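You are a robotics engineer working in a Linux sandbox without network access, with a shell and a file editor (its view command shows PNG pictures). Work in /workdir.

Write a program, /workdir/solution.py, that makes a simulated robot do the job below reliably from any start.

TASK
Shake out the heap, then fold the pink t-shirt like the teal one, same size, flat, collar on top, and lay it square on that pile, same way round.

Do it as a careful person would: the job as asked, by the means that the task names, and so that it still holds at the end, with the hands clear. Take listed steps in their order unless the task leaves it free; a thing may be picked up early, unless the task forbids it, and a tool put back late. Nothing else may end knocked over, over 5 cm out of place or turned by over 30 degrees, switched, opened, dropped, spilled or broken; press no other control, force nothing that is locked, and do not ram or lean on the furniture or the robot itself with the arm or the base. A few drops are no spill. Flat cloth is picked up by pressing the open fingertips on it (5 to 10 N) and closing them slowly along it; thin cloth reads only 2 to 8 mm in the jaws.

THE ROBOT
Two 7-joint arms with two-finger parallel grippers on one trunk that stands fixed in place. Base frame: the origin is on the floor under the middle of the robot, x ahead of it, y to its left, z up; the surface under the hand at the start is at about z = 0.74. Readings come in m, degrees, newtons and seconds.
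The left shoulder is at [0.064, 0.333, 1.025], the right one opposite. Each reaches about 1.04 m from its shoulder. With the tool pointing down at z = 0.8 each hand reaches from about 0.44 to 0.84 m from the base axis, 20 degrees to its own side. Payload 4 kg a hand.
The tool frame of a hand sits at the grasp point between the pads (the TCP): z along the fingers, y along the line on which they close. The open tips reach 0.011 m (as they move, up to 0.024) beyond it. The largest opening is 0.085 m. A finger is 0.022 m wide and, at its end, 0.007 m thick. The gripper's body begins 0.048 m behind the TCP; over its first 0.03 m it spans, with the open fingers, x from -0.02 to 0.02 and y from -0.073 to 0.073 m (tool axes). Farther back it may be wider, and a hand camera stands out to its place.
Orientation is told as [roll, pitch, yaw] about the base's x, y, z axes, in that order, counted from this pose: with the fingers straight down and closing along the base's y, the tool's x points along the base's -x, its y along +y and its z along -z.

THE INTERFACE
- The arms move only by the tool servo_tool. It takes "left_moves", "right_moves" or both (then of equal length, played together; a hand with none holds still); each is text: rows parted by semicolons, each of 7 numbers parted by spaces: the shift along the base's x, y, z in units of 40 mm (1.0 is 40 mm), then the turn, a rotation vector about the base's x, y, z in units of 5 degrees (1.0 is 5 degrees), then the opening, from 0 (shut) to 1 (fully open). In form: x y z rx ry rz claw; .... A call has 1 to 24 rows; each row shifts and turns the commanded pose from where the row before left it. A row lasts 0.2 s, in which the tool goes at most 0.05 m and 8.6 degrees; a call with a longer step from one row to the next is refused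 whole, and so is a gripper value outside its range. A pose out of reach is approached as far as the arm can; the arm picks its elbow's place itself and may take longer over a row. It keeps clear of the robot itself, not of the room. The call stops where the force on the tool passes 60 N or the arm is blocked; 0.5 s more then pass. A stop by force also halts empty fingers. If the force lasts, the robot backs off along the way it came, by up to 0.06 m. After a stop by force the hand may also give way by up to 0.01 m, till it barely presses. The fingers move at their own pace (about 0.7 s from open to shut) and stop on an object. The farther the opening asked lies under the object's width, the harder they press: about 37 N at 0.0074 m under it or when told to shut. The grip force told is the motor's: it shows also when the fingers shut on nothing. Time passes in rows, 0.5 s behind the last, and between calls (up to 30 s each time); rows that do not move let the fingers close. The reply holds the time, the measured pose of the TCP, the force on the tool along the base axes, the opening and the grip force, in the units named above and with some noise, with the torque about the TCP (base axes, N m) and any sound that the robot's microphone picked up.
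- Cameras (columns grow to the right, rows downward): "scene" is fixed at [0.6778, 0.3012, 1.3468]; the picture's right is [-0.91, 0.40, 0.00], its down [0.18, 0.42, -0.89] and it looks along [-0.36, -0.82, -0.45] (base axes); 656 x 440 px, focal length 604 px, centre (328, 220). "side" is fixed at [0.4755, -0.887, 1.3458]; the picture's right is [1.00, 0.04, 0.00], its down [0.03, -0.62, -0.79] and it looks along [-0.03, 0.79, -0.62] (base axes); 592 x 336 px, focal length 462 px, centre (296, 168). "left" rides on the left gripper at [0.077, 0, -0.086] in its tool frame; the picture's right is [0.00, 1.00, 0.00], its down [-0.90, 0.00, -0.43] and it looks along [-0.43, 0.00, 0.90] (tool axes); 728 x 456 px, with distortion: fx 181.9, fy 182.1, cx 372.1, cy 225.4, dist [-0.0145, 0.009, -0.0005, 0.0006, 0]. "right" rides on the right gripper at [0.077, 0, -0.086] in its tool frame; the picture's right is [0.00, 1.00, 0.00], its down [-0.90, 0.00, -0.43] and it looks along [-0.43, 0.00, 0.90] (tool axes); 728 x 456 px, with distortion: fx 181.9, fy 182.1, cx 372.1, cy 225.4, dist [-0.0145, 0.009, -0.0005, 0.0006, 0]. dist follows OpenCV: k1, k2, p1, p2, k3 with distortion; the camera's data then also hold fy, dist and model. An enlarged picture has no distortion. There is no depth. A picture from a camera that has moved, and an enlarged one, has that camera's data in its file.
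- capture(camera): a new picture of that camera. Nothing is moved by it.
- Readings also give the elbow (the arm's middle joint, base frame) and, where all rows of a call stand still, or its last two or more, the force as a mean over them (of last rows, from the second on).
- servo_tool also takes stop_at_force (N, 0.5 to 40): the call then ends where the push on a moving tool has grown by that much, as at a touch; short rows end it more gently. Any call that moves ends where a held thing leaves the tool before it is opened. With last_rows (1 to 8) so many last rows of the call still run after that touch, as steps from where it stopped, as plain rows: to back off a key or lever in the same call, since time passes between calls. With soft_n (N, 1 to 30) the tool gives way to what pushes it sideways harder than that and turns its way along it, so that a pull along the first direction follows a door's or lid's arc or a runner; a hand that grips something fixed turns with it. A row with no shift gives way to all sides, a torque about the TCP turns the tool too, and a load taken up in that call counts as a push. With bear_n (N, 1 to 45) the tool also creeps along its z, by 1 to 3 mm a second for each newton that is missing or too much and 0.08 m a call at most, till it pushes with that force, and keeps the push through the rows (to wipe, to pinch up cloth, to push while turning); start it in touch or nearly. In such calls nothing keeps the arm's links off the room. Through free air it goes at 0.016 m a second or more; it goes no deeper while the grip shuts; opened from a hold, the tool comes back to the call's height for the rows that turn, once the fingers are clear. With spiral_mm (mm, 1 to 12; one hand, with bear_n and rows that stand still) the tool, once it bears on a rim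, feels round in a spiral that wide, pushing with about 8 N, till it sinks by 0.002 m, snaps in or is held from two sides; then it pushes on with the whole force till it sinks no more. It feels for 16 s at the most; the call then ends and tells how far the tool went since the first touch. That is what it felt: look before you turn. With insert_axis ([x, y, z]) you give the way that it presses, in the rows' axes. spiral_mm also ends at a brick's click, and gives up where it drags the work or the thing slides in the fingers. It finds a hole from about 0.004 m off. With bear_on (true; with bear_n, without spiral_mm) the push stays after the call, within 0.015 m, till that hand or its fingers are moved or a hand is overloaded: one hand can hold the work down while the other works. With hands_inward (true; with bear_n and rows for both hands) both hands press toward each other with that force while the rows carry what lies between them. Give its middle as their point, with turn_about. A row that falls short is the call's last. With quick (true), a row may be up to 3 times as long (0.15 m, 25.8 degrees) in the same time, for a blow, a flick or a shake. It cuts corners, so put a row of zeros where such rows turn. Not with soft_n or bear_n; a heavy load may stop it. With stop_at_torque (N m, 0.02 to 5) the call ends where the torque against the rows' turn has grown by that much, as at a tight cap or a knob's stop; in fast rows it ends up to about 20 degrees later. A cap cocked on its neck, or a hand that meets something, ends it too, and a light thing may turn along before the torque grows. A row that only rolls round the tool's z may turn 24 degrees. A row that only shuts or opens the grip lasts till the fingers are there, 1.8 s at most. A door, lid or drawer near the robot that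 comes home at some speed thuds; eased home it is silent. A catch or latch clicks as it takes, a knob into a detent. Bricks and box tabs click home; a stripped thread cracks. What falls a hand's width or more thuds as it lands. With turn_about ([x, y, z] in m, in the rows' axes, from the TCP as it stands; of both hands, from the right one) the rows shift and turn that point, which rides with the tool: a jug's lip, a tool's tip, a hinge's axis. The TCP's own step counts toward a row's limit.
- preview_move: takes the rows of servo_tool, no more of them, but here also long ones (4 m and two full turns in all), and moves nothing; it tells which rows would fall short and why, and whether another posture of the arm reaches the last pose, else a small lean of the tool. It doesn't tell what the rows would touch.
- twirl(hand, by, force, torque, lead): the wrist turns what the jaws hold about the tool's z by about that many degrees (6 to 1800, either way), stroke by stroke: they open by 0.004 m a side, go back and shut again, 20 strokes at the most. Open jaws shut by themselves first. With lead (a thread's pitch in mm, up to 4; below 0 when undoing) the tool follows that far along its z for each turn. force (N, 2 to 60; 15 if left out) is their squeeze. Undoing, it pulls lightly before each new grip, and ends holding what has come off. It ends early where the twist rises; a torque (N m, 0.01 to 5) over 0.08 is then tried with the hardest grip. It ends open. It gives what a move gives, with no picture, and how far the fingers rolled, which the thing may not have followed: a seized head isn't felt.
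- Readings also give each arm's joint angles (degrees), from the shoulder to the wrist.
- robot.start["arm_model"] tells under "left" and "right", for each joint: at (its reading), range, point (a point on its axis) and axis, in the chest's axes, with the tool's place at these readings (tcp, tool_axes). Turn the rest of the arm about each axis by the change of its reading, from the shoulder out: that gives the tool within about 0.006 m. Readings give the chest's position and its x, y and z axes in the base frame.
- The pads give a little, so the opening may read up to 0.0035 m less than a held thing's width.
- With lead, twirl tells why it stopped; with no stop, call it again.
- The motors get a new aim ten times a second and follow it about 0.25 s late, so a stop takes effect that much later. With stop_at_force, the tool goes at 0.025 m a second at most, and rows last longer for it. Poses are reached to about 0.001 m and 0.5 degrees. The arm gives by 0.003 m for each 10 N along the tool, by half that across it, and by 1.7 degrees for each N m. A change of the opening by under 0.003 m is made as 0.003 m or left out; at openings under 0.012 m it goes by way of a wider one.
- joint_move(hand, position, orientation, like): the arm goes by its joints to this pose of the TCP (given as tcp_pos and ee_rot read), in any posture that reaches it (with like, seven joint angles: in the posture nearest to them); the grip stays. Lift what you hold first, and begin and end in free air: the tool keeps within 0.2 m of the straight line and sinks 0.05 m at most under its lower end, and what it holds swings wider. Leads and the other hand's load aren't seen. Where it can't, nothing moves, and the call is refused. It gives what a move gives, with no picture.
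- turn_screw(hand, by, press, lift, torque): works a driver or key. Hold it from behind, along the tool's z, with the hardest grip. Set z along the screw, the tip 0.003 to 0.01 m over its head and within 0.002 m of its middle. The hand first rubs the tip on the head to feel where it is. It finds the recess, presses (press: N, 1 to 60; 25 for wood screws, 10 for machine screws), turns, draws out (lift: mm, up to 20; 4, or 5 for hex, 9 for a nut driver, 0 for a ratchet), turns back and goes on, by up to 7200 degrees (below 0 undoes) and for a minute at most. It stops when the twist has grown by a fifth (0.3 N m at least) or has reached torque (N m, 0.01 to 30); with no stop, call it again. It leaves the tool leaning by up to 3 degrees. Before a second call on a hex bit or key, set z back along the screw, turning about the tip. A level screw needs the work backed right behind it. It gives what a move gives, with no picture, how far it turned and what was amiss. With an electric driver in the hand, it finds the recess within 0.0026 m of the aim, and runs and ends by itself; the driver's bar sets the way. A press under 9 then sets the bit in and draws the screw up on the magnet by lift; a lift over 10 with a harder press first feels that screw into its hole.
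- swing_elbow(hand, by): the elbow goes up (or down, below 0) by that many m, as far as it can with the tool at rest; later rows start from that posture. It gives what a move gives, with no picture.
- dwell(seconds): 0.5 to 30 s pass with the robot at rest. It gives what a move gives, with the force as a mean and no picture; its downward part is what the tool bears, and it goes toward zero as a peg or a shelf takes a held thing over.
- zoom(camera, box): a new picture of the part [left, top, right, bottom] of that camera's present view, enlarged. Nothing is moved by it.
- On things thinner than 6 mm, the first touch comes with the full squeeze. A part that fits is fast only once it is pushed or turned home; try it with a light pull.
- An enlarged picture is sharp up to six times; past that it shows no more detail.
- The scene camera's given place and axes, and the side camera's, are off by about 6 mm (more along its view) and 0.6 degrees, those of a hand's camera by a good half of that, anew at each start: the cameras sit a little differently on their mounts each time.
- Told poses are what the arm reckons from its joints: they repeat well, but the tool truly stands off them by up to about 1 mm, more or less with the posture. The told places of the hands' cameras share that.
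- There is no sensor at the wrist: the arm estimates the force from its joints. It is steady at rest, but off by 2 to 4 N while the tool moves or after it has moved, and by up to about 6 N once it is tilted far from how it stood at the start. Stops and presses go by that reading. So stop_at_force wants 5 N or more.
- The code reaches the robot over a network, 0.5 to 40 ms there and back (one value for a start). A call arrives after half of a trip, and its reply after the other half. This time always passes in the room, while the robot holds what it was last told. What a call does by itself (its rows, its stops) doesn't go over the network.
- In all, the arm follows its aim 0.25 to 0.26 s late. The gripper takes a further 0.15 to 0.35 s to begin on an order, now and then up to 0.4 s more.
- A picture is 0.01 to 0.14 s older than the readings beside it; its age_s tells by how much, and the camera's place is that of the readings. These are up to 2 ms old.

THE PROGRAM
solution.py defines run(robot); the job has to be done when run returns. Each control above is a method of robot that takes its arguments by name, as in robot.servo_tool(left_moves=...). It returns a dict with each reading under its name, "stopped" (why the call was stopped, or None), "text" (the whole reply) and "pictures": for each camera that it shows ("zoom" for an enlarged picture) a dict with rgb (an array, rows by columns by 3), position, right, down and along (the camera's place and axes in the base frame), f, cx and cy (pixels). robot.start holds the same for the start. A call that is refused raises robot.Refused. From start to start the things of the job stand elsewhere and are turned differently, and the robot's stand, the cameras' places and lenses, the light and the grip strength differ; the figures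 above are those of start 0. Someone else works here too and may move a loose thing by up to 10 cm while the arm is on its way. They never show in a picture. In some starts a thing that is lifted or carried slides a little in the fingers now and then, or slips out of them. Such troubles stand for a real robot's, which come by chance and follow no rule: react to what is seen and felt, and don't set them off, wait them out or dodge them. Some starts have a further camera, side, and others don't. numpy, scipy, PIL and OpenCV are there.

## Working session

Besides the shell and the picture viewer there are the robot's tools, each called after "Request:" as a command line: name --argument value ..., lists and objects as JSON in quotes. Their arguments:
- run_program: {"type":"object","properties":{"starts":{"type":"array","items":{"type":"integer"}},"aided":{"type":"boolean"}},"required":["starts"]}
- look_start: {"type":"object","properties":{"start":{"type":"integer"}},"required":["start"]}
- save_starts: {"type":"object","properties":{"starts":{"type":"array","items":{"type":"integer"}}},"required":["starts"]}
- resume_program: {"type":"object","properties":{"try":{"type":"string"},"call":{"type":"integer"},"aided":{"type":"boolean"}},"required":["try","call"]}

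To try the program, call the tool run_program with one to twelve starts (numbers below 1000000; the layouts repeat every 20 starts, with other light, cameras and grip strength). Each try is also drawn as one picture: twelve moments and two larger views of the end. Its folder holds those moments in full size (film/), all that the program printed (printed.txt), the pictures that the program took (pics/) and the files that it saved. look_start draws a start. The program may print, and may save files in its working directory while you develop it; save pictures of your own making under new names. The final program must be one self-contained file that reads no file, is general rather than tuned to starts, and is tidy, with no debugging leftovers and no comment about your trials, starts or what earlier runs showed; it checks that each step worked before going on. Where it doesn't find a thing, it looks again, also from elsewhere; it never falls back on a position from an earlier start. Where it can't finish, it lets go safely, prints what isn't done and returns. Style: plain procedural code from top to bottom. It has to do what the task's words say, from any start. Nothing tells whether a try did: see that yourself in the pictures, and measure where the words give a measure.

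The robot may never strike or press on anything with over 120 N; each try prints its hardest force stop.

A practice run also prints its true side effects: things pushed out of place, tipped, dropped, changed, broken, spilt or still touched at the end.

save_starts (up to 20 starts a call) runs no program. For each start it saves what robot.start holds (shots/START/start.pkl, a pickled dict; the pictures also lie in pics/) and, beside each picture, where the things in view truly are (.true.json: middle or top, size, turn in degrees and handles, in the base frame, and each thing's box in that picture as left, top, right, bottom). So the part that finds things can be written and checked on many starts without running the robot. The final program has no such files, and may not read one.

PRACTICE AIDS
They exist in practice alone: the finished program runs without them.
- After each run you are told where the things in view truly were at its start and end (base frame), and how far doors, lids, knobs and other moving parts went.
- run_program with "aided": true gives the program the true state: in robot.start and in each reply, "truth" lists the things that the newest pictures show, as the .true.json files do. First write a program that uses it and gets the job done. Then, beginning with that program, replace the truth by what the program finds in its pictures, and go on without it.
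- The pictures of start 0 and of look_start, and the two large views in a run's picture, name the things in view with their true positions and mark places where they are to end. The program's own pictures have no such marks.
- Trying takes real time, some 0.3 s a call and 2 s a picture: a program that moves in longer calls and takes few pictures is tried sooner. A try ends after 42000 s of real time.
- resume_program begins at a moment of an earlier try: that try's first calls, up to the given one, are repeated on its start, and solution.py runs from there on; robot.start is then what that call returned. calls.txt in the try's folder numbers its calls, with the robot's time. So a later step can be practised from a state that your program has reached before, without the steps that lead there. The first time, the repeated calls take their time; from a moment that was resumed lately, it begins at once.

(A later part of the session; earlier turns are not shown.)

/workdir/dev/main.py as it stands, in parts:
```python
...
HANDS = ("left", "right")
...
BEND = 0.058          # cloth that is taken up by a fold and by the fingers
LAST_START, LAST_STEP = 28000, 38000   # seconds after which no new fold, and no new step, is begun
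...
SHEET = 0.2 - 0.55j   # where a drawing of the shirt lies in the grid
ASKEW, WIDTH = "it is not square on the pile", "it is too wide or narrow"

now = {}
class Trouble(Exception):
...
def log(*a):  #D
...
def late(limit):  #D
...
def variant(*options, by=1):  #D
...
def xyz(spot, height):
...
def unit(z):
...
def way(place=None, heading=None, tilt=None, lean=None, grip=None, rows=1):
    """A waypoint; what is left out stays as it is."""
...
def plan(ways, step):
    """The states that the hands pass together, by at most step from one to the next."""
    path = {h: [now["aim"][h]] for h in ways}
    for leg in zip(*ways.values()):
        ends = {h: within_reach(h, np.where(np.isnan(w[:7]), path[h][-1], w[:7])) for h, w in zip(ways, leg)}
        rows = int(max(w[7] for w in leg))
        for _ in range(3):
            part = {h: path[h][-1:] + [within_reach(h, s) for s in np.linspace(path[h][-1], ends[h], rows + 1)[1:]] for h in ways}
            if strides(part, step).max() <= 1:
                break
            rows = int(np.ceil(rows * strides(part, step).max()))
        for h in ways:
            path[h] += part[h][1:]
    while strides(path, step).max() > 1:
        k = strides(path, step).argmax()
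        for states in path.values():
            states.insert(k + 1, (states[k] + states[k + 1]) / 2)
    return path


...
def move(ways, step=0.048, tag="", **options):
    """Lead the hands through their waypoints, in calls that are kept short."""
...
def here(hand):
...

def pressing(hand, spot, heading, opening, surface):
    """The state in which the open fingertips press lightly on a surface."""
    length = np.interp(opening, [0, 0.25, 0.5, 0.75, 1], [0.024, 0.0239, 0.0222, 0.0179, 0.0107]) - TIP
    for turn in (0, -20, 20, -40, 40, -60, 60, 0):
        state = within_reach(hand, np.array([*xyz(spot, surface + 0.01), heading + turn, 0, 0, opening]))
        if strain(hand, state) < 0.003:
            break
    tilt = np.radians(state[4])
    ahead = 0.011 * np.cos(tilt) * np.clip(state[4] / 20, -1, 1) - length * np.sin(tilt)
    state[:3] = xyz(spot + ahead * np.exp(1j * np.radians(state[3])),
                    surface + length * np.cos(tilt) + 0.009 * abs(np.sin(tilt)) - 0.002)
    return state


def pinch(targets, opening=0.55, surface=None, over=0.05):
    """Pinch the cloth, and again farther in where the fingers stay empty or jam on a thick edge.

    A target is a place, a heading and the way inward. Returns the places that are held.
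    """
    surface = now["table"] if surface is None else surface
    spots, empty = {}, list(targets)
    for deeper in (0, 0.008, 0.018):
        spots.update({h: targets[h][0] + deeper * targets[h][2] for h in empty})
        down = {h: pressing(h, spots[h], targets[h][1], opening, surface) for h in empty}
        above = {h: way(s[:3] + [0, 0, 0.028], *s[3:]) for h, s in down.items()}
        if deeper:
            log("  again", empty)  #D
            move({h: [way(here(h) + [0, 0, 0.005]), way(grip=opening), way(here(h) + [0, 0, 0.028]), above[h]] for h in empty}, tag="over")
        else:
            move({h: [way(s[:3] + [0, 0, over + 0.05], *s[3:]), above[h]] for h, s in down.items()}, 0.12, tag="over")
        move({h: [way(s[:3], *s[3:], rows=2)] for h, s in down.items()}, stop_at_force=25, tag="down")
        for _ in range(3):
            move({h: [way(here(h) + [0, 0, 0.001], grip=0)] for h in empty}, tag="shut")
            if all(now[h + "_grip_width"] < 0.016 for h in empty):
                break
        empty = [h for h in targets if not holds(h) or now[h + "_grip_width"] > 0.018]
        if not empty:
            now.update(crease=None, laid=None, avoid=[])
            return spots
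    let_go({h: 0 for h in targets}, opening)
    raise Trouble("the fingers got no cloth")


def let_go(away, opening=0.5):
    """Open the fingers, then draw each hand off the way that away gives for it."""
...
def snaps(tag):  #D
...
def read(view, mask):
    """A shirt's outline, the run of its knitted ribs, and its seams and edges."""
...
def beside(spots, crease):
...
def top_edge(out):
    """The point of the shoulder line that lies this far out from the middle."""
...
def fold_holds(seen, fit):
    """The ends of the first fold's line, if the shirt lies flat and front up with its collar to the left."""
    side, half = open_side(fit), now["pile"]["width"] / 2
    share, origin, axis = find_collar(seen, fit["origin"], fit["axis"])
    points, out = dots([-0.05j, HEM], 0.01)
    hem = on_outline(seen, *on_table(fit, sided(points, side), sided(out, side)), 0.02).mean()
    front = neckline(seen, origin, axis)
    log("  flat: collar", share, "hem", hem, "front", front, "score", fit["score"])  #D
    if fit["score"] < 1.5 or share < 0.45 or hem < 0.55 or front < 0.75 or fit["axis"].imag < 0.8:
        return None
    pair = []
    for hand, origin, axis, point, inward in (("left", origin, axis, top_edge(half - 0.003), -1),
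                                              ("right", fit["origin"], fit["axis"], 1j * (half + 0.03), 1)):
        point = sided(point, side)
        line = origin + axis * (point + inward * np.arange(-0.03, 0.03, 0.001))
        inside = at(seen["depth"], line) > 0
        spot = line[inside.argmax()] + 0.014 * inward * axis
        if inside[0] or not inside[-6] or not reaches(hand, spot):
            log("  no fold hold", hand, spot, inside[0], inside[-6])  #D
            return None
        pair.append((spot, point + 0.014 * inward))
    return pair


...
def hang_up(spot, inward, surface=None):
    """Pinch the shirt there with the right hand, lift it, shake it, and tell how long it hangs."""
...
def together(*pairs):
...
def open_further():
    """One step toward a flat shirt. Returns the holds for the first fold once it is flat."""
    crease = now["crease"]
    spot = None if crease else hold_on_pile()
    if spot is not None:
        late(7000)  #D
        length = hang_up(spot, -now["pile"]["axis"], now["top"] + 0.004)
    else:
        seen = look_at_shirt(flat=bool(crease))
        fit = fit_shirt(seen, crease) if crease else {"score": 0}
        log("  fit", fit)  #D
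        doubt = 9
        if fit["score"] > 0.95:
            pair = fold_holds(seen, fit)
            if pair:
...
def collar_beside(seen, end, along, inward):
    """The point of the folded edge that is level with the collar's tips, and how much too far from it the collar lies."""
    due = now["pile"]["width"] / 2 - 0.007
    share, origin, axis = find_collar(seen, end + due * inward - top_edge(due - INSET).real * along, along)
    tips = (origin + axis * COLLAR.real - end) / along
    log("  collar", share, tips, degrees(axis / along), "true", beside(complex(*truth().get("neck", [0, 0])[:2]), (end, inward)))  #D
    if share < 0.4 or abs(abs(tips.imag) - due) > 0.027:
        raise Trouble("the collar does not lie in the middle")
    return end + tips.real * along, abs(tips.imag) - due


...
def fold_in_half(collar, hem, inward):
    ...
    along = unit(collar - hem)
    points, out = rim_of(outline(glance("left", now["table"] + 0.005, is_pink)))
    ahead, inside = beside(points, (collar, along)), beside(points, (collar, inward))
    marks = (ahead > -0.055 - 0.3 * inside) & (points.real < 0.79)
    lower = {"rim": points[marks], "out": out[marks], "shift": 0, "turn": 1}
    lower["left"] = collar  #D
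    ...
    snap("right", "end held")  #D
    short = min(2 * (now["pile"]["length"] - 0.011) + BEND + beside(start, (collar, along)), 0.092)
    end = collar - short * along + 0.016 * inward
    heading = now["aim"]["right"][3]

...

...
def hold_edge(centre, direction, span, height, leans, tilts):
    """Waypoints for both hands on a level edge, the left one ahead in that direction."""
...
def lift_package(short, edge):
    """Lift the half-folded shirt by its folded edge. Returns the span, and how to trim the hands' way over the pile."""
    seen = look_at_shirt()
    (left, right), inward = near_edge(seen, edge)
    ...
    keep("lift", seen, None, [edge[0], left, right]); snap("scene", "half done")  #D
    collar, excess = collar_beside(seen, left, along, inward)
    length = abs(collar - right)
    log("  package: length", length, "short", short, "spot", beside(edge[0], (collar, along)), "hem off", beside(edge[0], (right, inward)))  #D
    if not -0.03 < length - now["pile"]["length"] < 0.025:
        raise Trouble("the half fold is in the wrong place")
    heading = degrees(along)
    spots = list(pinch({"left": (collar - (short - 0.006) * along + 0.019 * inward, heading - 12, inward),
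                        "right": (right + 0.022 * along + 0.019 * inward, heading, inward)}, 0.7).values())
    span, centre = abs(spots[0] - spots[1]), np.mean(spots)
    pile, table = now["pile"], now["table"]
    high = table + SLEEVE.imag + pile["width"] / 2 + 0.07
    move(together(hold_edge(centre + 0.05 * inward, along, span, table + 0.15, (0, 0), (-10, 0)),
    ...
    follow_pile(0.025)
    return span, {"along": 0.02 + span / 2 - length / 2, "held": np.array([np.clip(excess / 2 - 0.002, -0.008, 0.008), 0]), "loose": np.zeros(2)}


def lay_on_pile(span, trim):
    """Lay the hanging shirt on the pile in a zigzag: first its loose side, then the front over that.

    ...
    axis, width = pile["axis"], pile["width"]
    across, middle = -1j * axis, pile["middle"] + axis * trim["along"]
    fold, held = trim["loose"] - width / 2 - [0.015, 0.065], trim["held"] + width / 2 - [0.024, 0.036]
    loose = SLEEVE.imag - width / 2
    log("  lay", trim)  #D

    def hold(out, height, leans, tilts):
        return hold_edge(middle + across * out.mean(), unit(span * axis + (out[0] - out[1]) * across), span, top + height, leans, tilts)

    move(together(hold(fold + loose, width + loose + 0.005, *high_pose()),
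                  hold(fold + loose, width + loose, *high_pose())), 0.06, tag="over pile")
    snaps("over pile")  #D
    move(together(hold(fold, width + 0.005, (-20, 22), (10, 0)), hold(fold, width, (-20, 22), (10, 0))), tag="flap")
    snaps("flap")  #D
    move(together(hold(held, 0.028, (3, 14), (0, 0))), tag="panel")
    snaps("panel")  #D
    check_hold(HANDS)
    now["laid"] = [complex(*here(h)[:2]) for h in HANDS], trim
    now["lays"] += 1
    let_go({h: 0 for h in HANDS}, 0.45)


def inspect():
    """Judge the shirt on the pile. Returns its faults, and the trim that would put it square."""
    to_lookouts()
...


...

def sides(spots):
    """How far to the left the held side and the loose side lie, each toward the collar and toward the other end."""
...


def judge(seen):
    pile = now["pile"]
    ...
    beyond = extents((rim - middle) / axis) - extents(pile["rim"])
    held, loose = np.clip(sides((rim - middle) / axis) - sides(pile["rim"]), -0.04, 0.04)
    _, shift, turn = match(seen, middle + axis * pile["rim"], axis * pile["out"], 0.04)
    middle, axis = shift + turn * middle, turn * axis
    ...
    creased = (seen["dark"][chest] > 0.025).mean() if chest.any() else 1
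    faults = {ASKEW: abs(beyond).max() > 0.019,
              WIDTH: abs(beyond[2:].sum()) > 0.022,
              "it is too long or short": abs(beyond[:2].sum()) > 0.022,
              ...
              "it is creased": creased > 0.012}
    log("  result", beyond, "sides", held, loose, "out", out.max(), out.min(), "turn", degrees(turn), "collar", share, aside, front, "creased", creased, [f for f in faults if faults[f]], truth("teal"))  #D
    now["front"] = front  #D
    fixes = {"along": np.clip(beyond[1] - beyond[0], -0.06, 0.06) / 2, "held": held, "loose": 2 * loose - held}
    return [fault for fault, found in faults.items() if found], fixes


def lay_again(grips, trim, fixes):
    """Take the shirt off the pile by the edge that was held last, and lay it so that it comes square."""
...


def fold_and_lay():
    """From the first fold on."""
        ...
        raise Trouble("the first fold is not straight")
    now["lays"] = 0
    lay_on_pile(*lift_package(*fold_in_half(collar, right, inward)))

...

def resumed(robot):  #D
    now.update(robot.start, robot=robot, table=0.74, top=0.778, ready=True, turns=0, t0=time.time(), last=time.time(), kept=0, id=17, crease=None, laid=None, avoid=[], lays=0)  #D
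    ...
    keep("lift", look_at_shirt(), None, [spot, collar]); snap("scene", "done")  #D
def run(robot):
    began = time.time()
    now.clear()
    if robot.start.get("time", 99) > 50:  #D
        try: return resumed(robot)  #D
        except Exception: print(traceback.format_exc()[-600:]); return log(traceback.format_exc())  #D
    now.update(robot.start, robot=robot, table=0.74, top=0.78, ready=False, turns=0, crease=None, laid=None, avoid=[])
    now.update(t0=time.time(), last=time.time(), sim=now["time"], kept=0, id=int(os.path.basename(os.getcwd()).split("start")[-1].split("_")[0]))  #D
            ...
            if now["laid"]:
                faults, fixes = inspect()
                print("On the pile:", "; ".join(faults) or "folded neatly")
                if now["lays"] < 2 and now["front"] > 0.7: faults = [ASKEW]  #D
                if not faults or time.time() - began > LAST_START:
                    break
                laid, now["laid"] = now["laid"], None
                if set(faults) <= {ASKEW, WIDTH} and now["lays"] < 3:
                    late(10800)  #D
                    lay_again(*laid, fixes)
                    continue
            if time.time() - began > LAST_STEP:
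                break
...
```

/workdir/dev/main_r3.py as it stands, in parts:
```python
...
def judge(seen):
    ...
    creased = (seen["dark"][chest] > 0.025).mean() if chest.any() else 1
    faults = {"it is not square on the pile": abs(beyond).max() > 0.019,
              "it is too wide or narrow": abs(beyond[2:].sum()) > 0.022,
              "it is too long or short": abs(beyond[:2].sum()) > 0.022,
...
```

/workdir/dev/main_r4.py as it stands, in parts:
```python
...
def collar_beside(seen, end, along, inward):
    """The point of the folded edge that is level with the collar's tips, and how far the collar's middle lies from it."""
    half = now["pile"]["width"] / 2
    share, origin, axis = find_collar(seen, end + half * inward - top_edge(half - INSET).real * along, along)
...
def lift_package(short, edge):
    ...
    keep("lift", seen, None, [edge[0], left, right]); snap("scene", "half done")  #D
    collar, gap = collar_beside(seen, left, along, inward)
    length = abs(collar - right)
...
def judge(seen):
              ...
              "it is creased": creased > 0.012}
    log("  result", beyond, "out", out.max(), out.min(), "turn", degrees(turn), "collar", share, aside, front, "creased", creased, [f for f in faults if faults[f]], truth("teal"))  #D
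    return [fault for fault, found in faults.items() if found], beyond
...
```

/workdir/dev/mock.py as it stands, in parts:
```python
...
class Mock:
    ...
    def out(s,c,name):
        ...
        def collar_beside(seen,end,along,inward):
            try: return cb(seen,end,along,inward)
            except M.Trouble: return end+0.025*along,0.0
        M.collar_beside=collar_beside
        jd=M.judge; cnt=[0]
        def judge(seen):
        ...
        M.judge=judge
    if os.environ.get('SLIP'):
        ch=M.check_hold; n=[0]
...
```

View /workdir/view/a.png

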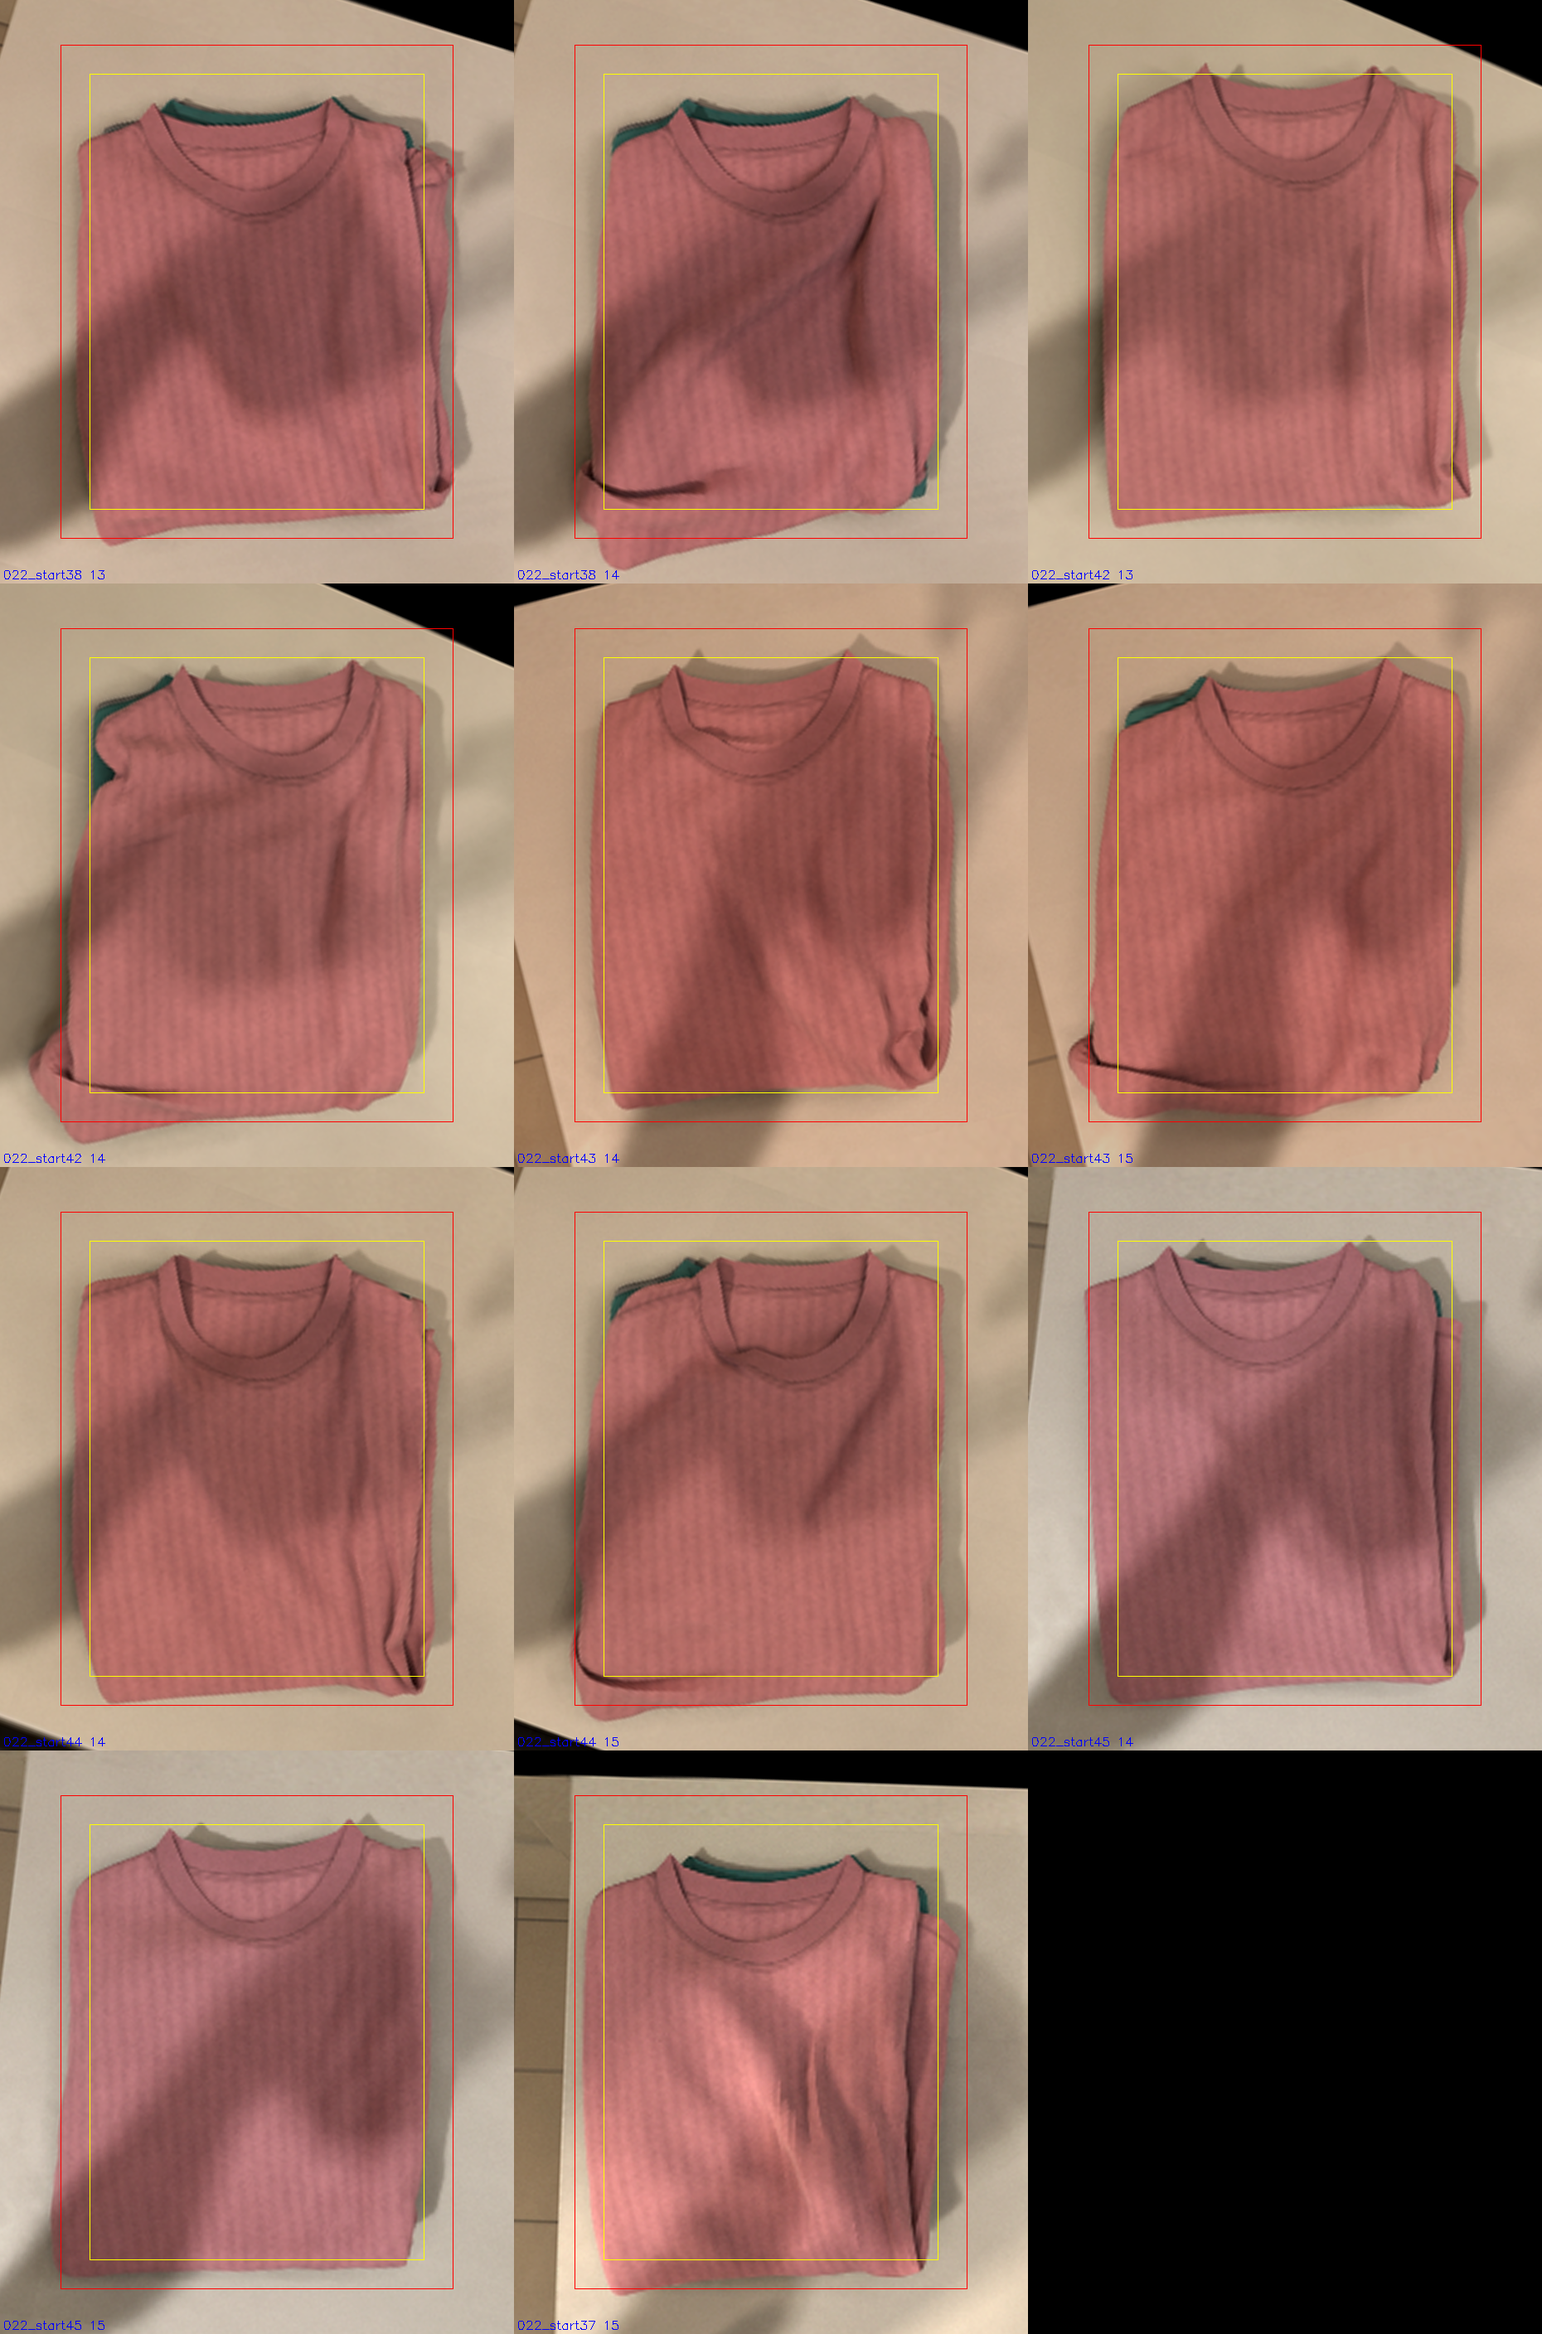

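```bash
cd /workdir; python3 - <<'EOF'
import re
s=open('dev/main.py').read()
def rep(a,b,n=1):
    global s
    assert s.count(a)==n,(s.count(a),a)
    s=s.replace(a,b)
def cut(a,b):
    global s
    i=s.index(a); j=s.index(b,i); s=s[:i]+s[j:]

rep('ASKEW, WIDTH = "it is not square on the pile", "it is too wide or narrow"\n','')
# pinch
rep('def pressing(hand, spot, heading, opening, surface):','def pressing(hand, spot, heading, opening, surface, lean):')
rep('heading + turn, 0, 0, opening]))','heading + turn, 0, lean, opening]))')
rep('def pinch(targets, opening=0.55, surface=None, over=0.05):','def pinch(targets, opening=0.55, surface=None, over=0.05, lean=0, scoop=0):')
rep('pressing(h, spots[h], targets[h][1], opening, surface) for h','pressing(h, spots[h], targets[h][1], opening, surface, lean) for h')
rep('''        for _ in range(3):
            move({h: [way(here(h) + [0, 0, 0.001], grip=0)] for h in empty}, tag="shut")
            if all(now[h + "_grip_width"] < 0.016 for h in empty):
                break
''','''        if scoop:
            move({h: [way(here(h) + xyz(0.4 * scoop, 0), grip=0), way(here(h) + xyz(scoop, 0.001), rows=2)] for h in empty}, tag="shut")
        else:
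            move({h: [way(here(h) + [0, 0, 0.001], grip=0)] for h in empty}, tag="shut")
        for rock in (0, 15, 15):
            thick = [h for h in empty if now[h + "_grip_width"] > 0.016]
            if thick:
                move({h: [way(here(h) + [0, 0, 0.001], down[h][3] + k * rock) for k in ((1, -1, 0) if rock else (0,))] for h in thick}, tag="rock")
''')
rep('now.update(crease=None, laid=None, avoid=[])\n            return spots','now.update(crease=None, laid=False, avoid=[])\n            return spots')
rep('top_edge(half - 0.003), -1)','top_edge(half + 0.001), -1)')
# collar
rep('''and how much too far from it the collar lies."""
    due = now["pile"]["width"] / 2 - 0.007''','''and how far the collar's middle lies from it."""
    due = now["pile"]["width"] / 2 - 0.012''')
rep('abs(abs(tips.imag) - due) > 0.027','abs(abs(tips.imag) - due) > 0.033')
rep('return end + tips.real * along, abs(tips.imag) - due','return end + tips.real * along, abs(tips.imag)')
# J1
rep('short = min(2 * (now["pile"]["length"] - 0.011) + BEND + beside(start, (collar, along)), 0.092)','short = min(2 * (now["pile"]["length"] - 0.019) + BEND + beside(start, (collar, along)), 0.08)')
# J2
rep('collar, excess = collar_beside(seen, left, along, inward)','collar, gap = collar_beside(seen, left, along, inward)')
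rep('if not -0.03 < length - now["pile"]["length"] < 0.025:','if not -0.04 < length - now["pile"]["length"] < 0.022:')
rep('''    spots = list(pinch({"left": (collar - (short - 0.006) * along + 0.019 * inward, heading - 12, inward),
                        "right": (right + 0.022 * along + 0.019 * inward, heading, inward)}, 0.7).values())
''','''    inset, twist, lean, scoop = 0.05, 0, -6, 0
    inset, twist, lean, scoop = variant((0.05, 0, -6, 0), (0.05, 0, -6, 0.012), (0.035, 20, 0, 0))  #D
    log("  NOTE J2", inset, twist, lean, scoop)  #D
    spots = list(pinch({"left": (collar - (short - 0.006) * along + (0.017 - scoop / 2) * inward, heading - 12, inward),
                        "right": (right + inset * along + (0.017 - scoop / 2) * inward, heading + twist, along)},
                       0.6, now["table"] + (0.002 if lean else 0), lean=lean, scoop=scoop * inward).values())
''')
rep('''    span, centre = abs(spots[0] - spots[1]), np.mean(spots)
    pile, table = now["pile"], now["table"]''','''    span, centre = abs(spots[0] - spots[1]), np.mean(spots)
    ahead = beside(centre, ((collar + right) / 2, along))
    pile, table = now["pile"], now["table"]''')
rep('''    return span, {"along": 0.02 + span / 2 - length / 2, "held": np.array([np.clip(excess / 2 - 0.002, -0.008, 0.008), 0]), "loose": np.zeros(2)}''',
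'''    return span, ahead, gap''')
rep('''Returns the span, and how to trim the hands' way over the pile."""''','''

    Returns the hands' span, how far their middle lies toward the collar, and the collar's gap from that edge.
    """''')
rep('by its folded edge. \n','by its folded edge.\n')
rep('def lay_on_pile(span, trim):','def lay_on_pile(span, ahead, gap):')
rep('''    across, middle = -1j * axis, pile["middle"] + axis * trim["along"]
    fold, held = trim["loose"] - width / 2 - [0.015, 0.065], trim["held"] + width / 2 - [0.024, 0.036]
''','''    across, middle = -1j * axis, pile["middle"] + axis * (ahead - 0.002)
    fold = np.array([0.008, -0.035]) - width / 2
    held = np.array([np.clip((gap - width / 2) / 2, -0.008, 0.008) - 0.032, -0.044]) + width / 2
''')
rep('log("  lay", trim)  #D','log("  lay", span, ahead, gap)  #D')
rep('''    def hold(out, height, leans, tilts):
        return hold_edge(middle + across * out.mean(), unit(span * axis + (out[0] - out[1]) * across), span, top + height, leans, tilts)
''','''    def hold(out, forward, height, leans, tilts):
        direction = unit(span * axis + (out[0] - out[1]) * across)
        return hold_edge(middle + forward * axis + across * out.mean(), direction, span, top + height, leans, tilts)
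''')
rep('hold(fold + loose, width + loose + 0.005,','hold(fold + loose, 0.015, width + loose + 0.005,')
rep('hold(fold + loose, width + loose,','hold(fold + loose, 0.015, width + loose,')
rep('hold(fold, width + 0.005, (-20, 22), (10, 0)), hold(fold, width, (-20, 22), (10, 0))','hold(fold, 0.015, width + 0.005, (-20, 22), (10, 0)), hold(fold, 0.015, width, (-20, 22), (10, 0))')
rep('hold(held, 0.028, (3, 14), (0, 0))','hold(held, 0, 0.028, (3, 14), (0, 0))')
rep('''    now["laid"] = [complex(*here(h)[:2]) for h in HANDS], trim
    now["lays"] += 1
    let_go({h: 0 for h in HANDS}, 0.45)
''','''    now["laid"] = True
    if variant(0, 1, by=3):  #D
        log("  NOTE wipe")  #D
        return move({h: [way(grip=0.45), way(here(h) + xyz(0.045 * across, 0.006), rows=3), way(here(h) + xyz(0.06 * across, 0.17))] for h in HANDS}, 0.08, tag="wipe")  #D
    let_go({h: across for h in HANDS}, 0.45)


def smooth():  #D
    pile, top = now["pile"], now["top"]  #D
    axis = pile["axis"]; across = -1j * axis  #D
    def row(out, height): return hold_edge(pile["middle"] - 0.025 * axis + out * across, axis, 0.19, top + height, (0, 0), (-12, 12))  #D
    move({h: [way(grip=0)] for h in HANDS})  #D
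    move(together(row(0.08, 0.2), row(0.08, 0.07)), 0.1, tag="smooth over")  #D
    move(together(row(0.085, 0.014)), stop_at_force=12, tag="smooth down")  #D
    snaps("smooth")  #D
    move(together(row(0.105, 0.014), row(0.115, 0.04), row(0.115, 0.2)), 0.06, tag="smooth up")  #D
''')
rep('"""Judge the shirt on the pile. Returns its faults, and the trim that would put it square."""','"""Look at the shirt on the pile, and return its faults."""')
cut('def sides(spots):','def judge(seen):')
rep('''    held, loose = np.clip(sides((rim - middle) / axis) - sides(pile["rim"]), -0.04, 0.04)\n''','')
rep('faults = {ASKEW: abs','faults = {"it is not square on the pile": abs')
rep('              WIDTH: abs','              "it is too wide or narrow": abs')
rep('beyond, "sides", held, loose, "out"','beyond, "out"')
rep('''    now["front"] = front  #D
    fixes = {"along": np.clip(beyond[1] - beyond[0], -0.06, 0.06) / 2, "held": held, "loose": 2 * loose - held}
    return [fault for fault, found in faults.items() if found], fixes
''','''    return [fault for fault, found in faults.items() if found]
''')
cut('def lay_again(','def fold_and_lay')
rep('    now["lays"] = 0\n','')
cut('def resumed(robot):','def run(robot):')
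cut('    if robot.start.get("time", 99) > 50:','    now.update(robot.start, robot=robot, table=0.74, top=0.78')
rep('crease=None, laid=None, avoid=[])\n    now.update(t0','crease=None, laid=False, avoid=[])\n    now.update(t0')
rep('''                faults, fixes = inspect()
                print("On the pile:", "; ".join(faults) or "folded neatly")
                if now["lays"] < 2 and now["front"] > 0.7: faults = [ASKEW]  #D
                if not faults or time.time() - began > LAST_START:
                    break
                laid, now["laid"] = now["laid"], None
                if set(faults) <= {ASKEW, WIDTH} and now["lays"] < 3:
                    late(10800)  #D
                    lay_again(*laid, fixes)
                    continue
''','''                faults = inspect()
                print("On the pile:", "; ".join(faults) or "folded neatly")
                late(11000); smooth(); faults = inspect() + ["forced"]  #D
                if not faults or time.time() - began > LAST_START:
                    break
                now["laid"] = False
''')
rep('''        late(7000)  #D
        length = hang_up(spot, -now["pile"]["axis"], now["top"] + 0.004)''','''        late(10300)  #D
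        length = hang_up(spot, -now["pile"]["axis"], now["top"] + 0.004)''')
open('dev/main.py','w').write(s)
m=open('dev/mock.py').read()
m=m.replace('return end+0.025*along,0.0','return end+0.025*along,0.137')
i=m.index("        jd=M.judge"); j=m.index("    if os.environ.get('SLIP')"); m=m[:i]+m[j:]
open('dev/mock.py','w').write(m)
EOF
sed -n '/^def pinch/,/^def let_go/p' dev/main.py; sed -n '/^def lift_package/,/^def inspect/p' dev/main.py
(FORCE=1 LIM=200 python3 dev/mock.py 16 flatR > /tmp/m16.txt 2>&1 &) ; (FORCE=1 LIM=200 python3 dev/mock.py 15 flatR > /tmp/m15.txt 2>&1 &); FORCE=1 LIM=200 timeout 560 python3 dev/mock.py 17 flatR | tail; nproc
```

```text
def pinch(targets, opening=0.55, surface=None, over=0.05, lean=0, scoop=0):
    """Pinch the cloth, and again farther in where the fingers stay empty or jam on a thick edge.

    A target is a place, a heading and the way inward. Returns the places that are held.
    """
    surface = now["table"] if surface is None else surface
    spots, empty = {}, list(targets)
    for deeper in (0, 0.008, 0.018):
        spots.update({h: targets[h][0] + deeper * targets[h][2] for h in empty})
        down = {h: pressing(h, spots[h], targets[h][1], opening, surface, lean) for h in empty}
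        above = {h: way(s[:3] + [0, 0, 0.028], *s[3:]) for h, s in down.items()}
        if deeper:
            log("  again", empty)  #D
            move({h: [way(here(h) + [0, 0, 0.005]), way(grip=opening), way(here(h) + [0, 0, 0.028]), above[h]] for h in empty}, tag="over")
        else:
            move({h: [way(s[:3] + [0, 0, over + 0.05], *s[3:]), above[h]] for h, s in down.items()}, 0.12, tag="over")
        move({h: [way(s[:3], *s[3:], rows=2)] for h, s in down.items()}, stop_at_force=25, tag="down")
        if scoop:
            move({h: [way(here(h) + xyz(0.4 * scoop, 0), grip=0), way(here(h) + xyz(scoop, 0.001), rows=2)] for h in empty}, tag="shut")
        else:
            move({h: [way(here(h) + [0, 0, 0.001], grip=0)] for h in empty}, tag="shut")
        for rock in (0, 15, 15):
            thick = [h for h in empty if now[h + "_grip_width"] > 0.016]
            if thick:
                move({h: [way(here(h) + [0, 0, 0.001], down[h][3] + k * rock) for k in ((1, -1, 0) if rock else (0,))] for h in thick}, tag="rock")
        empty = [h for h in targets if not holds(h) or now[h + "_grip_width"] > 0.018]
        if not empty:
            now.update(crease=None, laid=False, avoid=[])
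            return spots
    let_go({h: 0 for h in targets}, opening)
    raise Trouble("the fingers got no cloth")


def let_go(away, opening=0.5):
def lift_package(short, edge):
    """Lift the half-folded shirt by its folded edge.

    Returns the hands' span, how far their middle lies toward the collar, and the collar's gap from that edge.
    """
    seen = look_at_shirt()
    (left, right), inward = near_edge(seen, edge)
    along = unit(left - right)
    keep("lift", seen, None, [edge[0], left, right]); snap("scene", "half done")  #D
    collar, gap = collar_beside(seen, left, along, inward)
    length = abs(collar - right)
    log("  package: length", length, "short", short, "spot", beside(edge[0], (collar, along)), "hem off", beside(edge[0], (right, inward)))  #D
    if not -0.04 < length - now["pile"]["length"] < 0.022:
        raise Trouble("the half fold is in the wrong place")
    heading = degrees(along)
    inset, twist, lean, scoop = 0.05, 0, -6, 0
    inset, twist, lean, scoop = variant((0.05, 0, -6, 0), (0.05, 0, -6, 0.012), (0.035, 20, 0, 0))  #D
    log("  NOTE J2", inset, twist, lean, scoop)  #D
    spots = list(pinch({"left": (collar - (short - 0.006) * along + (0.017 - scoop / 2) * inward, heading - 12, inward),
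                        "right": (right + inset * along + (0.017 - scoop / 2) * inward, heading + twist, along)},
                       0.6, now["table"] + (0.002 if lean else 0), lean=lean, scoop=scoop * inward).values())
    span, centre = abs(spots[0] - spots[1]), np.mean(spots)
    ahead = beside(centre, ((collar + right) / 2, along))
    pile, table = now["pile"], now["table"]
    high = table + SLEEVE.imag + pile["width"] / 2 + 0.07
    move(together(hold_edge(centre + 0.05 * inward, along, span, table + 0.15, (0, 0), (-10, 0)),
                  hold_edge(centre + 0.08 * inward, along, span, high, (-30, -30), (-35, 0)),
                  hold_edge(centre + 0.02 * inward, along, span, high - 0.03, (-30, -30), (-35, 0)),
                  hold_edge(centre + 0.09 * inward, along, span, high, (-30, -30), (-35, 0))), 0.1, tag="lift")
    snaps("lifted")  #D
    move(together(hold_edge((centre + pile["middle"]) / 2 + 0.04, unit(along + pile["axis"]), span, high, (-50, -10), (20, 22))), 0.08, tag="turn")
    check_hold(HANDS)
    follow_pile(0.025)
    return span, ahead, gap


def lay_on_pile(span, ahead, gap):
    """Lay the hanging shirt on the pile in a zigzag: first its loose side, then the front over that.

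    The shirt hangs aslant from the hands, so each of them has its own way across the pile.
    """
    pile, top = now["pile"], now["top"]
    axis, width = pile["axis"], pile["width"]
    across, middle = -1j * axis, pile["middle"] + axis * (ahead - 0.002)
    fold = np.array([0.008, -0.035]) - width / 2
    held = np.array([np.clip((gap - width / 2) / 2, -0.008, 0.008) - 0.032, -0.044]) + width / 2
    loose = SLEEVE.imag - width / 2
    log("  lay", span, ahead, gap)  #D

    def hold(out, forward, height, leans, tilts):
        direction = unit(span * axis + (out[0] - out[1]) * across)
        return hold_edge(middle + forward * axis + across * out.mean(), direction, span, top + height, leans, tilts)

    move(together(hold(fold + loose, 0.015, width + loose + 0.005, *high_pose()),
                  hold(fold + loose, 0.015, width + loose, *high_pose())), 0.06, tag="over pile")
    snaps("over pile")  #D
    move(together(hold(fold, 0.015, width + 0.005, (-20, 22), (10, 0)), hold(fold, 0.015, width, (-20, 22), (10, 0))), tag="flap")
    snaps("flap")  #D
    move(together(hold(held, 0, 0.028, (3, 14), (0, 0))), tag="panel")
    snaps("panel")  #D
    check_hold(HANDS)
    now["laid"] = True
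    if variant(0, 1, by=3):  #D
        log("  NOTE wipe")  #D
        return move({h: [way(grip=0.45), way(here(h) + xyz(0.045 * across, 0.006), rows=3), way(here(h) + xyz(0.06 * across, 0.17))] for h in HANDS}, 0.08, tag="wipe")  #D
    let_go({h: across for h in HANDS}, 0.45)


def smooth():  #D
    pile, top = now["pile"], now["top"]  #D
    axis = pile["axis"]; across = -1j * axis  #D
    def row(out, height): return hold_edge(pile["middle"] - 0.025 * axis + out * across, axis, 0.19, top + height, (0, 0), (-12, 12))  #D
    move({h: [way(grip=0)] for h in HANDS})  #D
    move(together(row(0.08, 0.2), row(0.08, 0.07)), 0.1, tag="smooth over")  #D
    move(together(row(0.085, 0.014)), stop_at_force=12, tag="smooth down")  #D
    snaps("smooth")  #D
    move(together(row(0.105, 0.014), row(0.115, 0.04), row(0.115, 0.2)), 0.06, tag="smooth up")  #D


def inspect():
 File "/workdir/dev/main.py", line 977, in open_further
    keep("tip" if doubt > 2.2 else "hem", seen, fit if crease else None, [spot]); late(7500)  #D
                                                                                  ~~~~^^^^^^
  File "/workdir/dev/mock.py", line 160, in late
    if r.t>LIM: raise TimeoutError('late')
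                ^^^^^^^^^^^^^^^^^^^^^^^^^^
TimeoutError: late

Not done: the shirt is not folded
T 223.74671334115007 real 429.83946347236633
2
```

```bash
cd /workdir; sleep 20; tail -2 /tmp/m15.txt /tmp/m16.txt; for k in 15 17; do grep -E "^\[|NOTE|lay |TROUBLE|SHORT|package|result" /tmp/mock/flatR_start$k/log.txt | cut -c1-120 | awk '{printf "%s | ", $0} END {print ""}' | sed 's/ real [0-9]* sim [0-9.]*//g' | cut -c1-2600; done; grep -A2 -E "^\[(smooth|wipe|panel|flap|over pile)" /tmp/mock/flatR_start17/log.txt | cut -c1-170 | head -50
```

```text
[lookout] (+2.0)   | [lookout] (+2.0)   | [feel 6r] (+1.7)   | [feel 1r] (+0.7)   | [feel 12r] (+2.0) force  | [feel 2r] (+0.9)   | [feel 4r] (+1.3)   | [feel 1r] (+0.7)   | [feel 12r] (+2.2) force  | [feel 2r] (+0.9)   | [lookout] (+2.0)   | [ 1r] (+0.7)   | [lookout] (+2.0)   | [ 1r] (+0.7)   | [watch 5r] (+4.0)   | [over 7r] (+2.0)   | [down 2r] (+0.9)   | [shut 1r] (+0.7)   | [hang 8r] (+2.2)   | [shake 5r] (+3.2)   | [drag 7r] (+2.6)   | [over 4r] (+1.5)   | [down 2r] (+0.9)   | [shut 1r] (+0.7)   | [spread 7r] (+1.9)   | [lay 11r] (+2.8)   | [let go 6r] (+1.7)   | [lookout] (+2.0)   | [ 1r] (+0.7)   | [lookout] (+2.0)   | [ 1r] (+0.7)   | [over 6r] (+2.6)   | [down 2r] (+0.9)   | [shut 1r] (+0.7)   | [lift 8r] (+2.2)   | [stretch 1r] (+0.7)   | [stretch 1r] (+0.7)   | [stretch 1r] (+0.7)   | [stretch 1r] (+0.7)   | [back 1r] (+0.8)   | [swing 10r] (+2.7)   | [let go 6r] (+1.7)   | [lookout] (+2.0)   | [ 1r] (+0.7)   | [lookout] (+2.0)   | [ 1r] (+0.7)   | [over 6r] (+2.4)   | [down 2r] (+0.9)   | [shut 1r] (+0.7)   | [lift 8r] (+2.2)   | [stretch 1r] (+0.7)   | [stretch 1r] (+0.7)   | [back 1r] (+0.8)   | [swing 10r] (+2.7)   | [let go 6r] (+1.7)   | [lookout] (+2.0)   | [ 1r] (+0.7)   | [lookout] (+2.0)   | [ 1r] (+0.7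)   | [over 6r] (+2.4)   | [down 2r] (+0.9)   | [shut 1r] (+0.7)   | [lift 8r] (+2.1)   | [stretch 1r] (+0.7)   | [stretch 1r] (+0.7)   | [back 1r] (+0.8)   | [swing 10r] (+2.6)   | [let go 6r] (+1.7)   | [lookout] (+2.0)   | [ 1r] (+0.7)   | [lookout] (+2.0)   | [ 1r] (+0.7)   | [over 6r] (+2.1)   | [down 2r] (+0.9)   | [shut 1r] (+0.7)   | [lift 7r] (+1.9)   | [stretch 1r] (+0.7)   | [stretch 1r] (+0.7)   | [back 1r] (+0.8)   | [swing 10r] (+2.7)   | [let go 6r] (+1.7)   | [lookout] (+2.0)   | [ 1r] (+0.7)   | [lookout] (+2.0)   | [ 1r] (+0.7)   | [over 6r] (+2.2)   | [down 2r] (+0.9)   | [shut 1r] (+0.7)   | [lift 7r] (+1.9)   | [back 1r] (+0.8)   | [swing 11r] (+3.0)   | [let go 6r] (+1.7)   | [lookout] (+2.0)   | [ 1r] (+0.7)   | [lookout] (+2.0)   | [ 1r] (+0.7)   | [over 5r] (+1.6)   | [down 2r] (+0.9)   | [shut 1r] (+0.7)   | [carry 12r] (+2.9)   | [carry 3r] (+1.1)   | [carry 1r] (+0.7)   |   NOTE short 0.08 | [sweep 6r] (+1.7)   | [lookout] (+2.0)   | [ 1r] (+0.7)   |   package: length 0.354 short 0.08 spot -0.073 hem off 0.013 |   NOTE J2 0.05 0 -6 0 | [over 6r] (+2.3)   | [down 2r] (+0.9)   | [shut 1r] (+0.7)   | [lift 9r] (+2.9)   | [turn 5r] (+1.6)   |   lay 0.23 -0.012 0.138 | [over pile 8r] (+2.7)   | [flap 8r] (+2.1)   | [panel 8r] (+2.1)   |   NOTE wipe | [wipe 7r] (+1.9)   | [lookout] (+2.0)   | [ 1r] (+0.7)   | [l
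[lookout] (+2.0)   | [lookout] (+2.0)   | [feel 6r] (+1.7)   | [feel 1r] (+0.7)   | [feel 12r] (+2.0) force  | [feel 2r] (+0.9)   | [feel 4r] (+1.4)   | [feel 1r] (+0.7)   | [feel 12r] (+2.2) force  | [feel 2r] (+0.9)   | [lookout] (+2.0)   | [ 1r] (+0.7)   | [lookout] (+2.0)   | [ 1r] (+0.7)   | [watch 5r] (+4.0)   | [over 7r] (+2.0)   | [down 2r] (+0.9)   | [shut 1r] (+0.7)   | [hang 8r] (+2.2)   | [shake 5r] (+3.2)   | [drag 7r] (+2.6)   | [over 3r] (+1.5)   | [down 2r] (+0.9)   | [shut 1r] (+0.7)   | [spread 7r] (+2.0)   | [lay 11r] (+2.7)   | [let go 6r] (+1.7)   | [lookout] (+2.0)   | [ 1r] (+0.7)   | [lookout] (+2.0)   | [ 1r] (+0.7)   | [over 6r] (+2.6)   | [down 2r] (+0.9)   | [shut 1r] (+0.7)   | [lift 8r] (+2.3)   | [stretch 1r] (+0.7)   | [stretch 1r] (+0.7)   | [stretch 1r] (+0.7)   | [stretch 1r] (+0.7)   | [back 1r] (+0.8)   | [swing 10r] (+2.7)   | [let go 6r] (+1.7)   | [lookout] (+2.0)   | [ 1r] (+0.7)   | [lookout] (+2.0)   | [ 1r] (+0.7)   | [over 6r] (+2.3)   | [down 2r] (+0.9)   | [shut 1r] (+0.7)   | [lift 8r] (+2.2)   | [stretch 1r] (+0.7)   | [back 1r] (+0.8)   | [swing 10r] (+2.8)   | [let go 6r] (+1.7)   | [lookout] (+2.0)   | [ 1r] (+0.7)   | [lookout] (+2.0)   | [ 1r] (+0.7)   | [over 6r] (+2.4)   | [down 2r] (+0.9)   | [shut 1r] (+0.7)   | [lift 8r] (+2.1)   | [stretch 1r] (+0.7)   | [stretch 1r] (+0.7)   | [back 1r] (+0.8)   | [swing 10r] (+2.7)   | [let go 6r] (+1.7)   | [lookout] (+2.0)   | [ 1r] (+0.7)   | [lookout] (+2.0)   | [ 1r] (+0.7)   | [over 6r] (+2.1)   | [down 2r] (+0.9)   | [shut 1r] (+0.7)   | [lift 7r] (+1.9)   | [stretch 1r] (+0.7)   | [stretch 1r] (+0.7)   | [back 1r] (+0.8)   | [swing 10r] (+2.7)   | [let go 6r] (+1.7)   | [lookout] (+2.0)   | [ 1r] (+0.7)   | [lookout] (+2.0)   | [ 1r] (+0.7)   | [over 6r] (+2.3)   | [down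 2r] (+0.9)   | [shut 1r] (+0.7)   | [lift 7r] (+1.9)   | [back 1r] (+0.8)   | [swing 11r] (+3.0)   | [let go 6r] (+1.7)   | [lookout] (+2.0)   | [ 1r] (+0.7)   | [lookout] (+2.0)   | [ 1r] (+0.7)   | [over 5r] (+1.6)   | [down 2r] (+0.9)   | [shut 1r] (+0.7)   | [carry 12r] (+2.9)   | [carry 3r] (+1.1)   | [carry 1r] (+0.7)   |   NOTE short 0.08 | [sweep 6r] (+1.7)   | [lookout] (+2.0)   | [ 1r] (+0.7)   |   package: length 0.335 short 0.08 spot -0.074 hem off 0.009 |   NOTE J2 0.035 20 0 0 | [over 7r] (+2.3)   | [down 2r] (+0.9)   | [shut 1r] (+0.7)   | [lift 9r] (+2.7)   | [turn 4r] (+1.7)   |   lay 0.226 -0.019 0.13 | [over pile 8r] (+2.4)   | [flap 8r] (+2.2)   | [panel 8r] (+2.1)   |   NOTE wipe | [wipe 7r] (+1.9)   | [lookout] (+2.0)   | [ 1r] (+0.7)   | [lookout] (+2.0)   | [ 1r
[over pile 8r] real 7 sim 162.9 (+2.4)  
     l:[ 0.667 -0.029  1.293] F[-23.9   3.7   0. ] w0.005 g20 q[5, 18, -33, 77, 17, 21, -58] [ -9.  56. -45.] 
     r:[ 0.452 -0.01   1.304] F[23.9 -3.7 -0. ] w0.005 g20 q[14, 17, -42, 47, 16, 94, -60] [-9. 16. 20.]
--
[flap 8r] real 8 sim 165.0 (+2.2)  
     l:[0.673 0.185 1.087] F[-23.9   3.7   0. ] w0.005 g20 q[-13, 45, -47, 46, 14, 84, -13] [ -9.  10. -20.] 
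     r:[0.45  0.205 1.087] F[23.9 -3.7 -0. ] w0.005 g20 q[32, 41, -41, 51, 19, 74, -71] [-9.  0. 22.]
--
[panel 8r] real 9 sim 167.1 (+2.1)  
     l:[ 0.667 -0.065  0.827] F[-24.2  -0.3   0. ] w0.005 g20 q[29, 68, -27, 34, 32, 76, -45] [0. 8. 1.] 
     r:[ 0.444 -0.072  0.826] F[24.2  0.3 -0. ] w0.005 g20 q[-2, 41, -42, 107, 25, 34, -50] [ 1.  0. 14.]
--
[wipe 7r] real 3 sim 169.0 (+1.9)  
     l:[ 0.665 -0.123  0.996] F[0. 0. 0.] w0.038250000000000006 g20 q[33, 55, -27, 35, 33, 75, -48] [-2. 20. -6.] 
     r:[ 0.446 -0.132  0.996] F[0. 0. 0.] w0.038250000000000006 g20 q[-22, 27, -58, 97, 12, 61, -36] [ 1.  0. 14.]
--
[smooth over 9r] real 0 sim 177.9 (+2.8)  
     l:[ 0.648 -0.038  0.869] F[0. 0. 0.] w0.0 g20 q[22, 65, -33, 35, 25, 82, -42] [ 3. -2. -5.] 
     r:[ 0.453 -0.046  0.869] F[0. 0. 0.] w0.0 g20 q[18, 34, -34, 104, 39, 44, -71] [ 2. 12.  0.]
[smooth down 2r] real 0 sim 178.8 (+0.9)  
     l:[ 0.648 -0.045  0.813] F[0. 0. 0.] w0.0 g20 q[24, 70, -30, 35, 27, 79, -44] [ 3. -1. -2.] 
     r:[ 0.454 -0.051  0.812] F[0. 0. 0.] w0.0 g20 q[21, 39, -28, 107, 46, 36, -78] [ 2. 12.  0.]
--
[smooth up 5r] real 1 sim 180.3 (+1.5)  
     l:[ 0.646 -0.071  0.998] F[0. 0. 0.] w0.0 g20 q[22, 55, -35, 34, 23, 82, -46] [  5.   5. -13.] 
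     r:[ 0.455 -0.082  0.999] F[0. 0. 0.] w0.0 g20 q[6, 23, -43, 95, 27, 61, -55] [ 2. 12.  0.]tail: option used in invalid context -- 2
```

```bash
cd /workdir; cp dev/main.py dev/main_r6.py; cp dev/main.py solution.py; pkill -f mock.py
```

```text
(no output)
```

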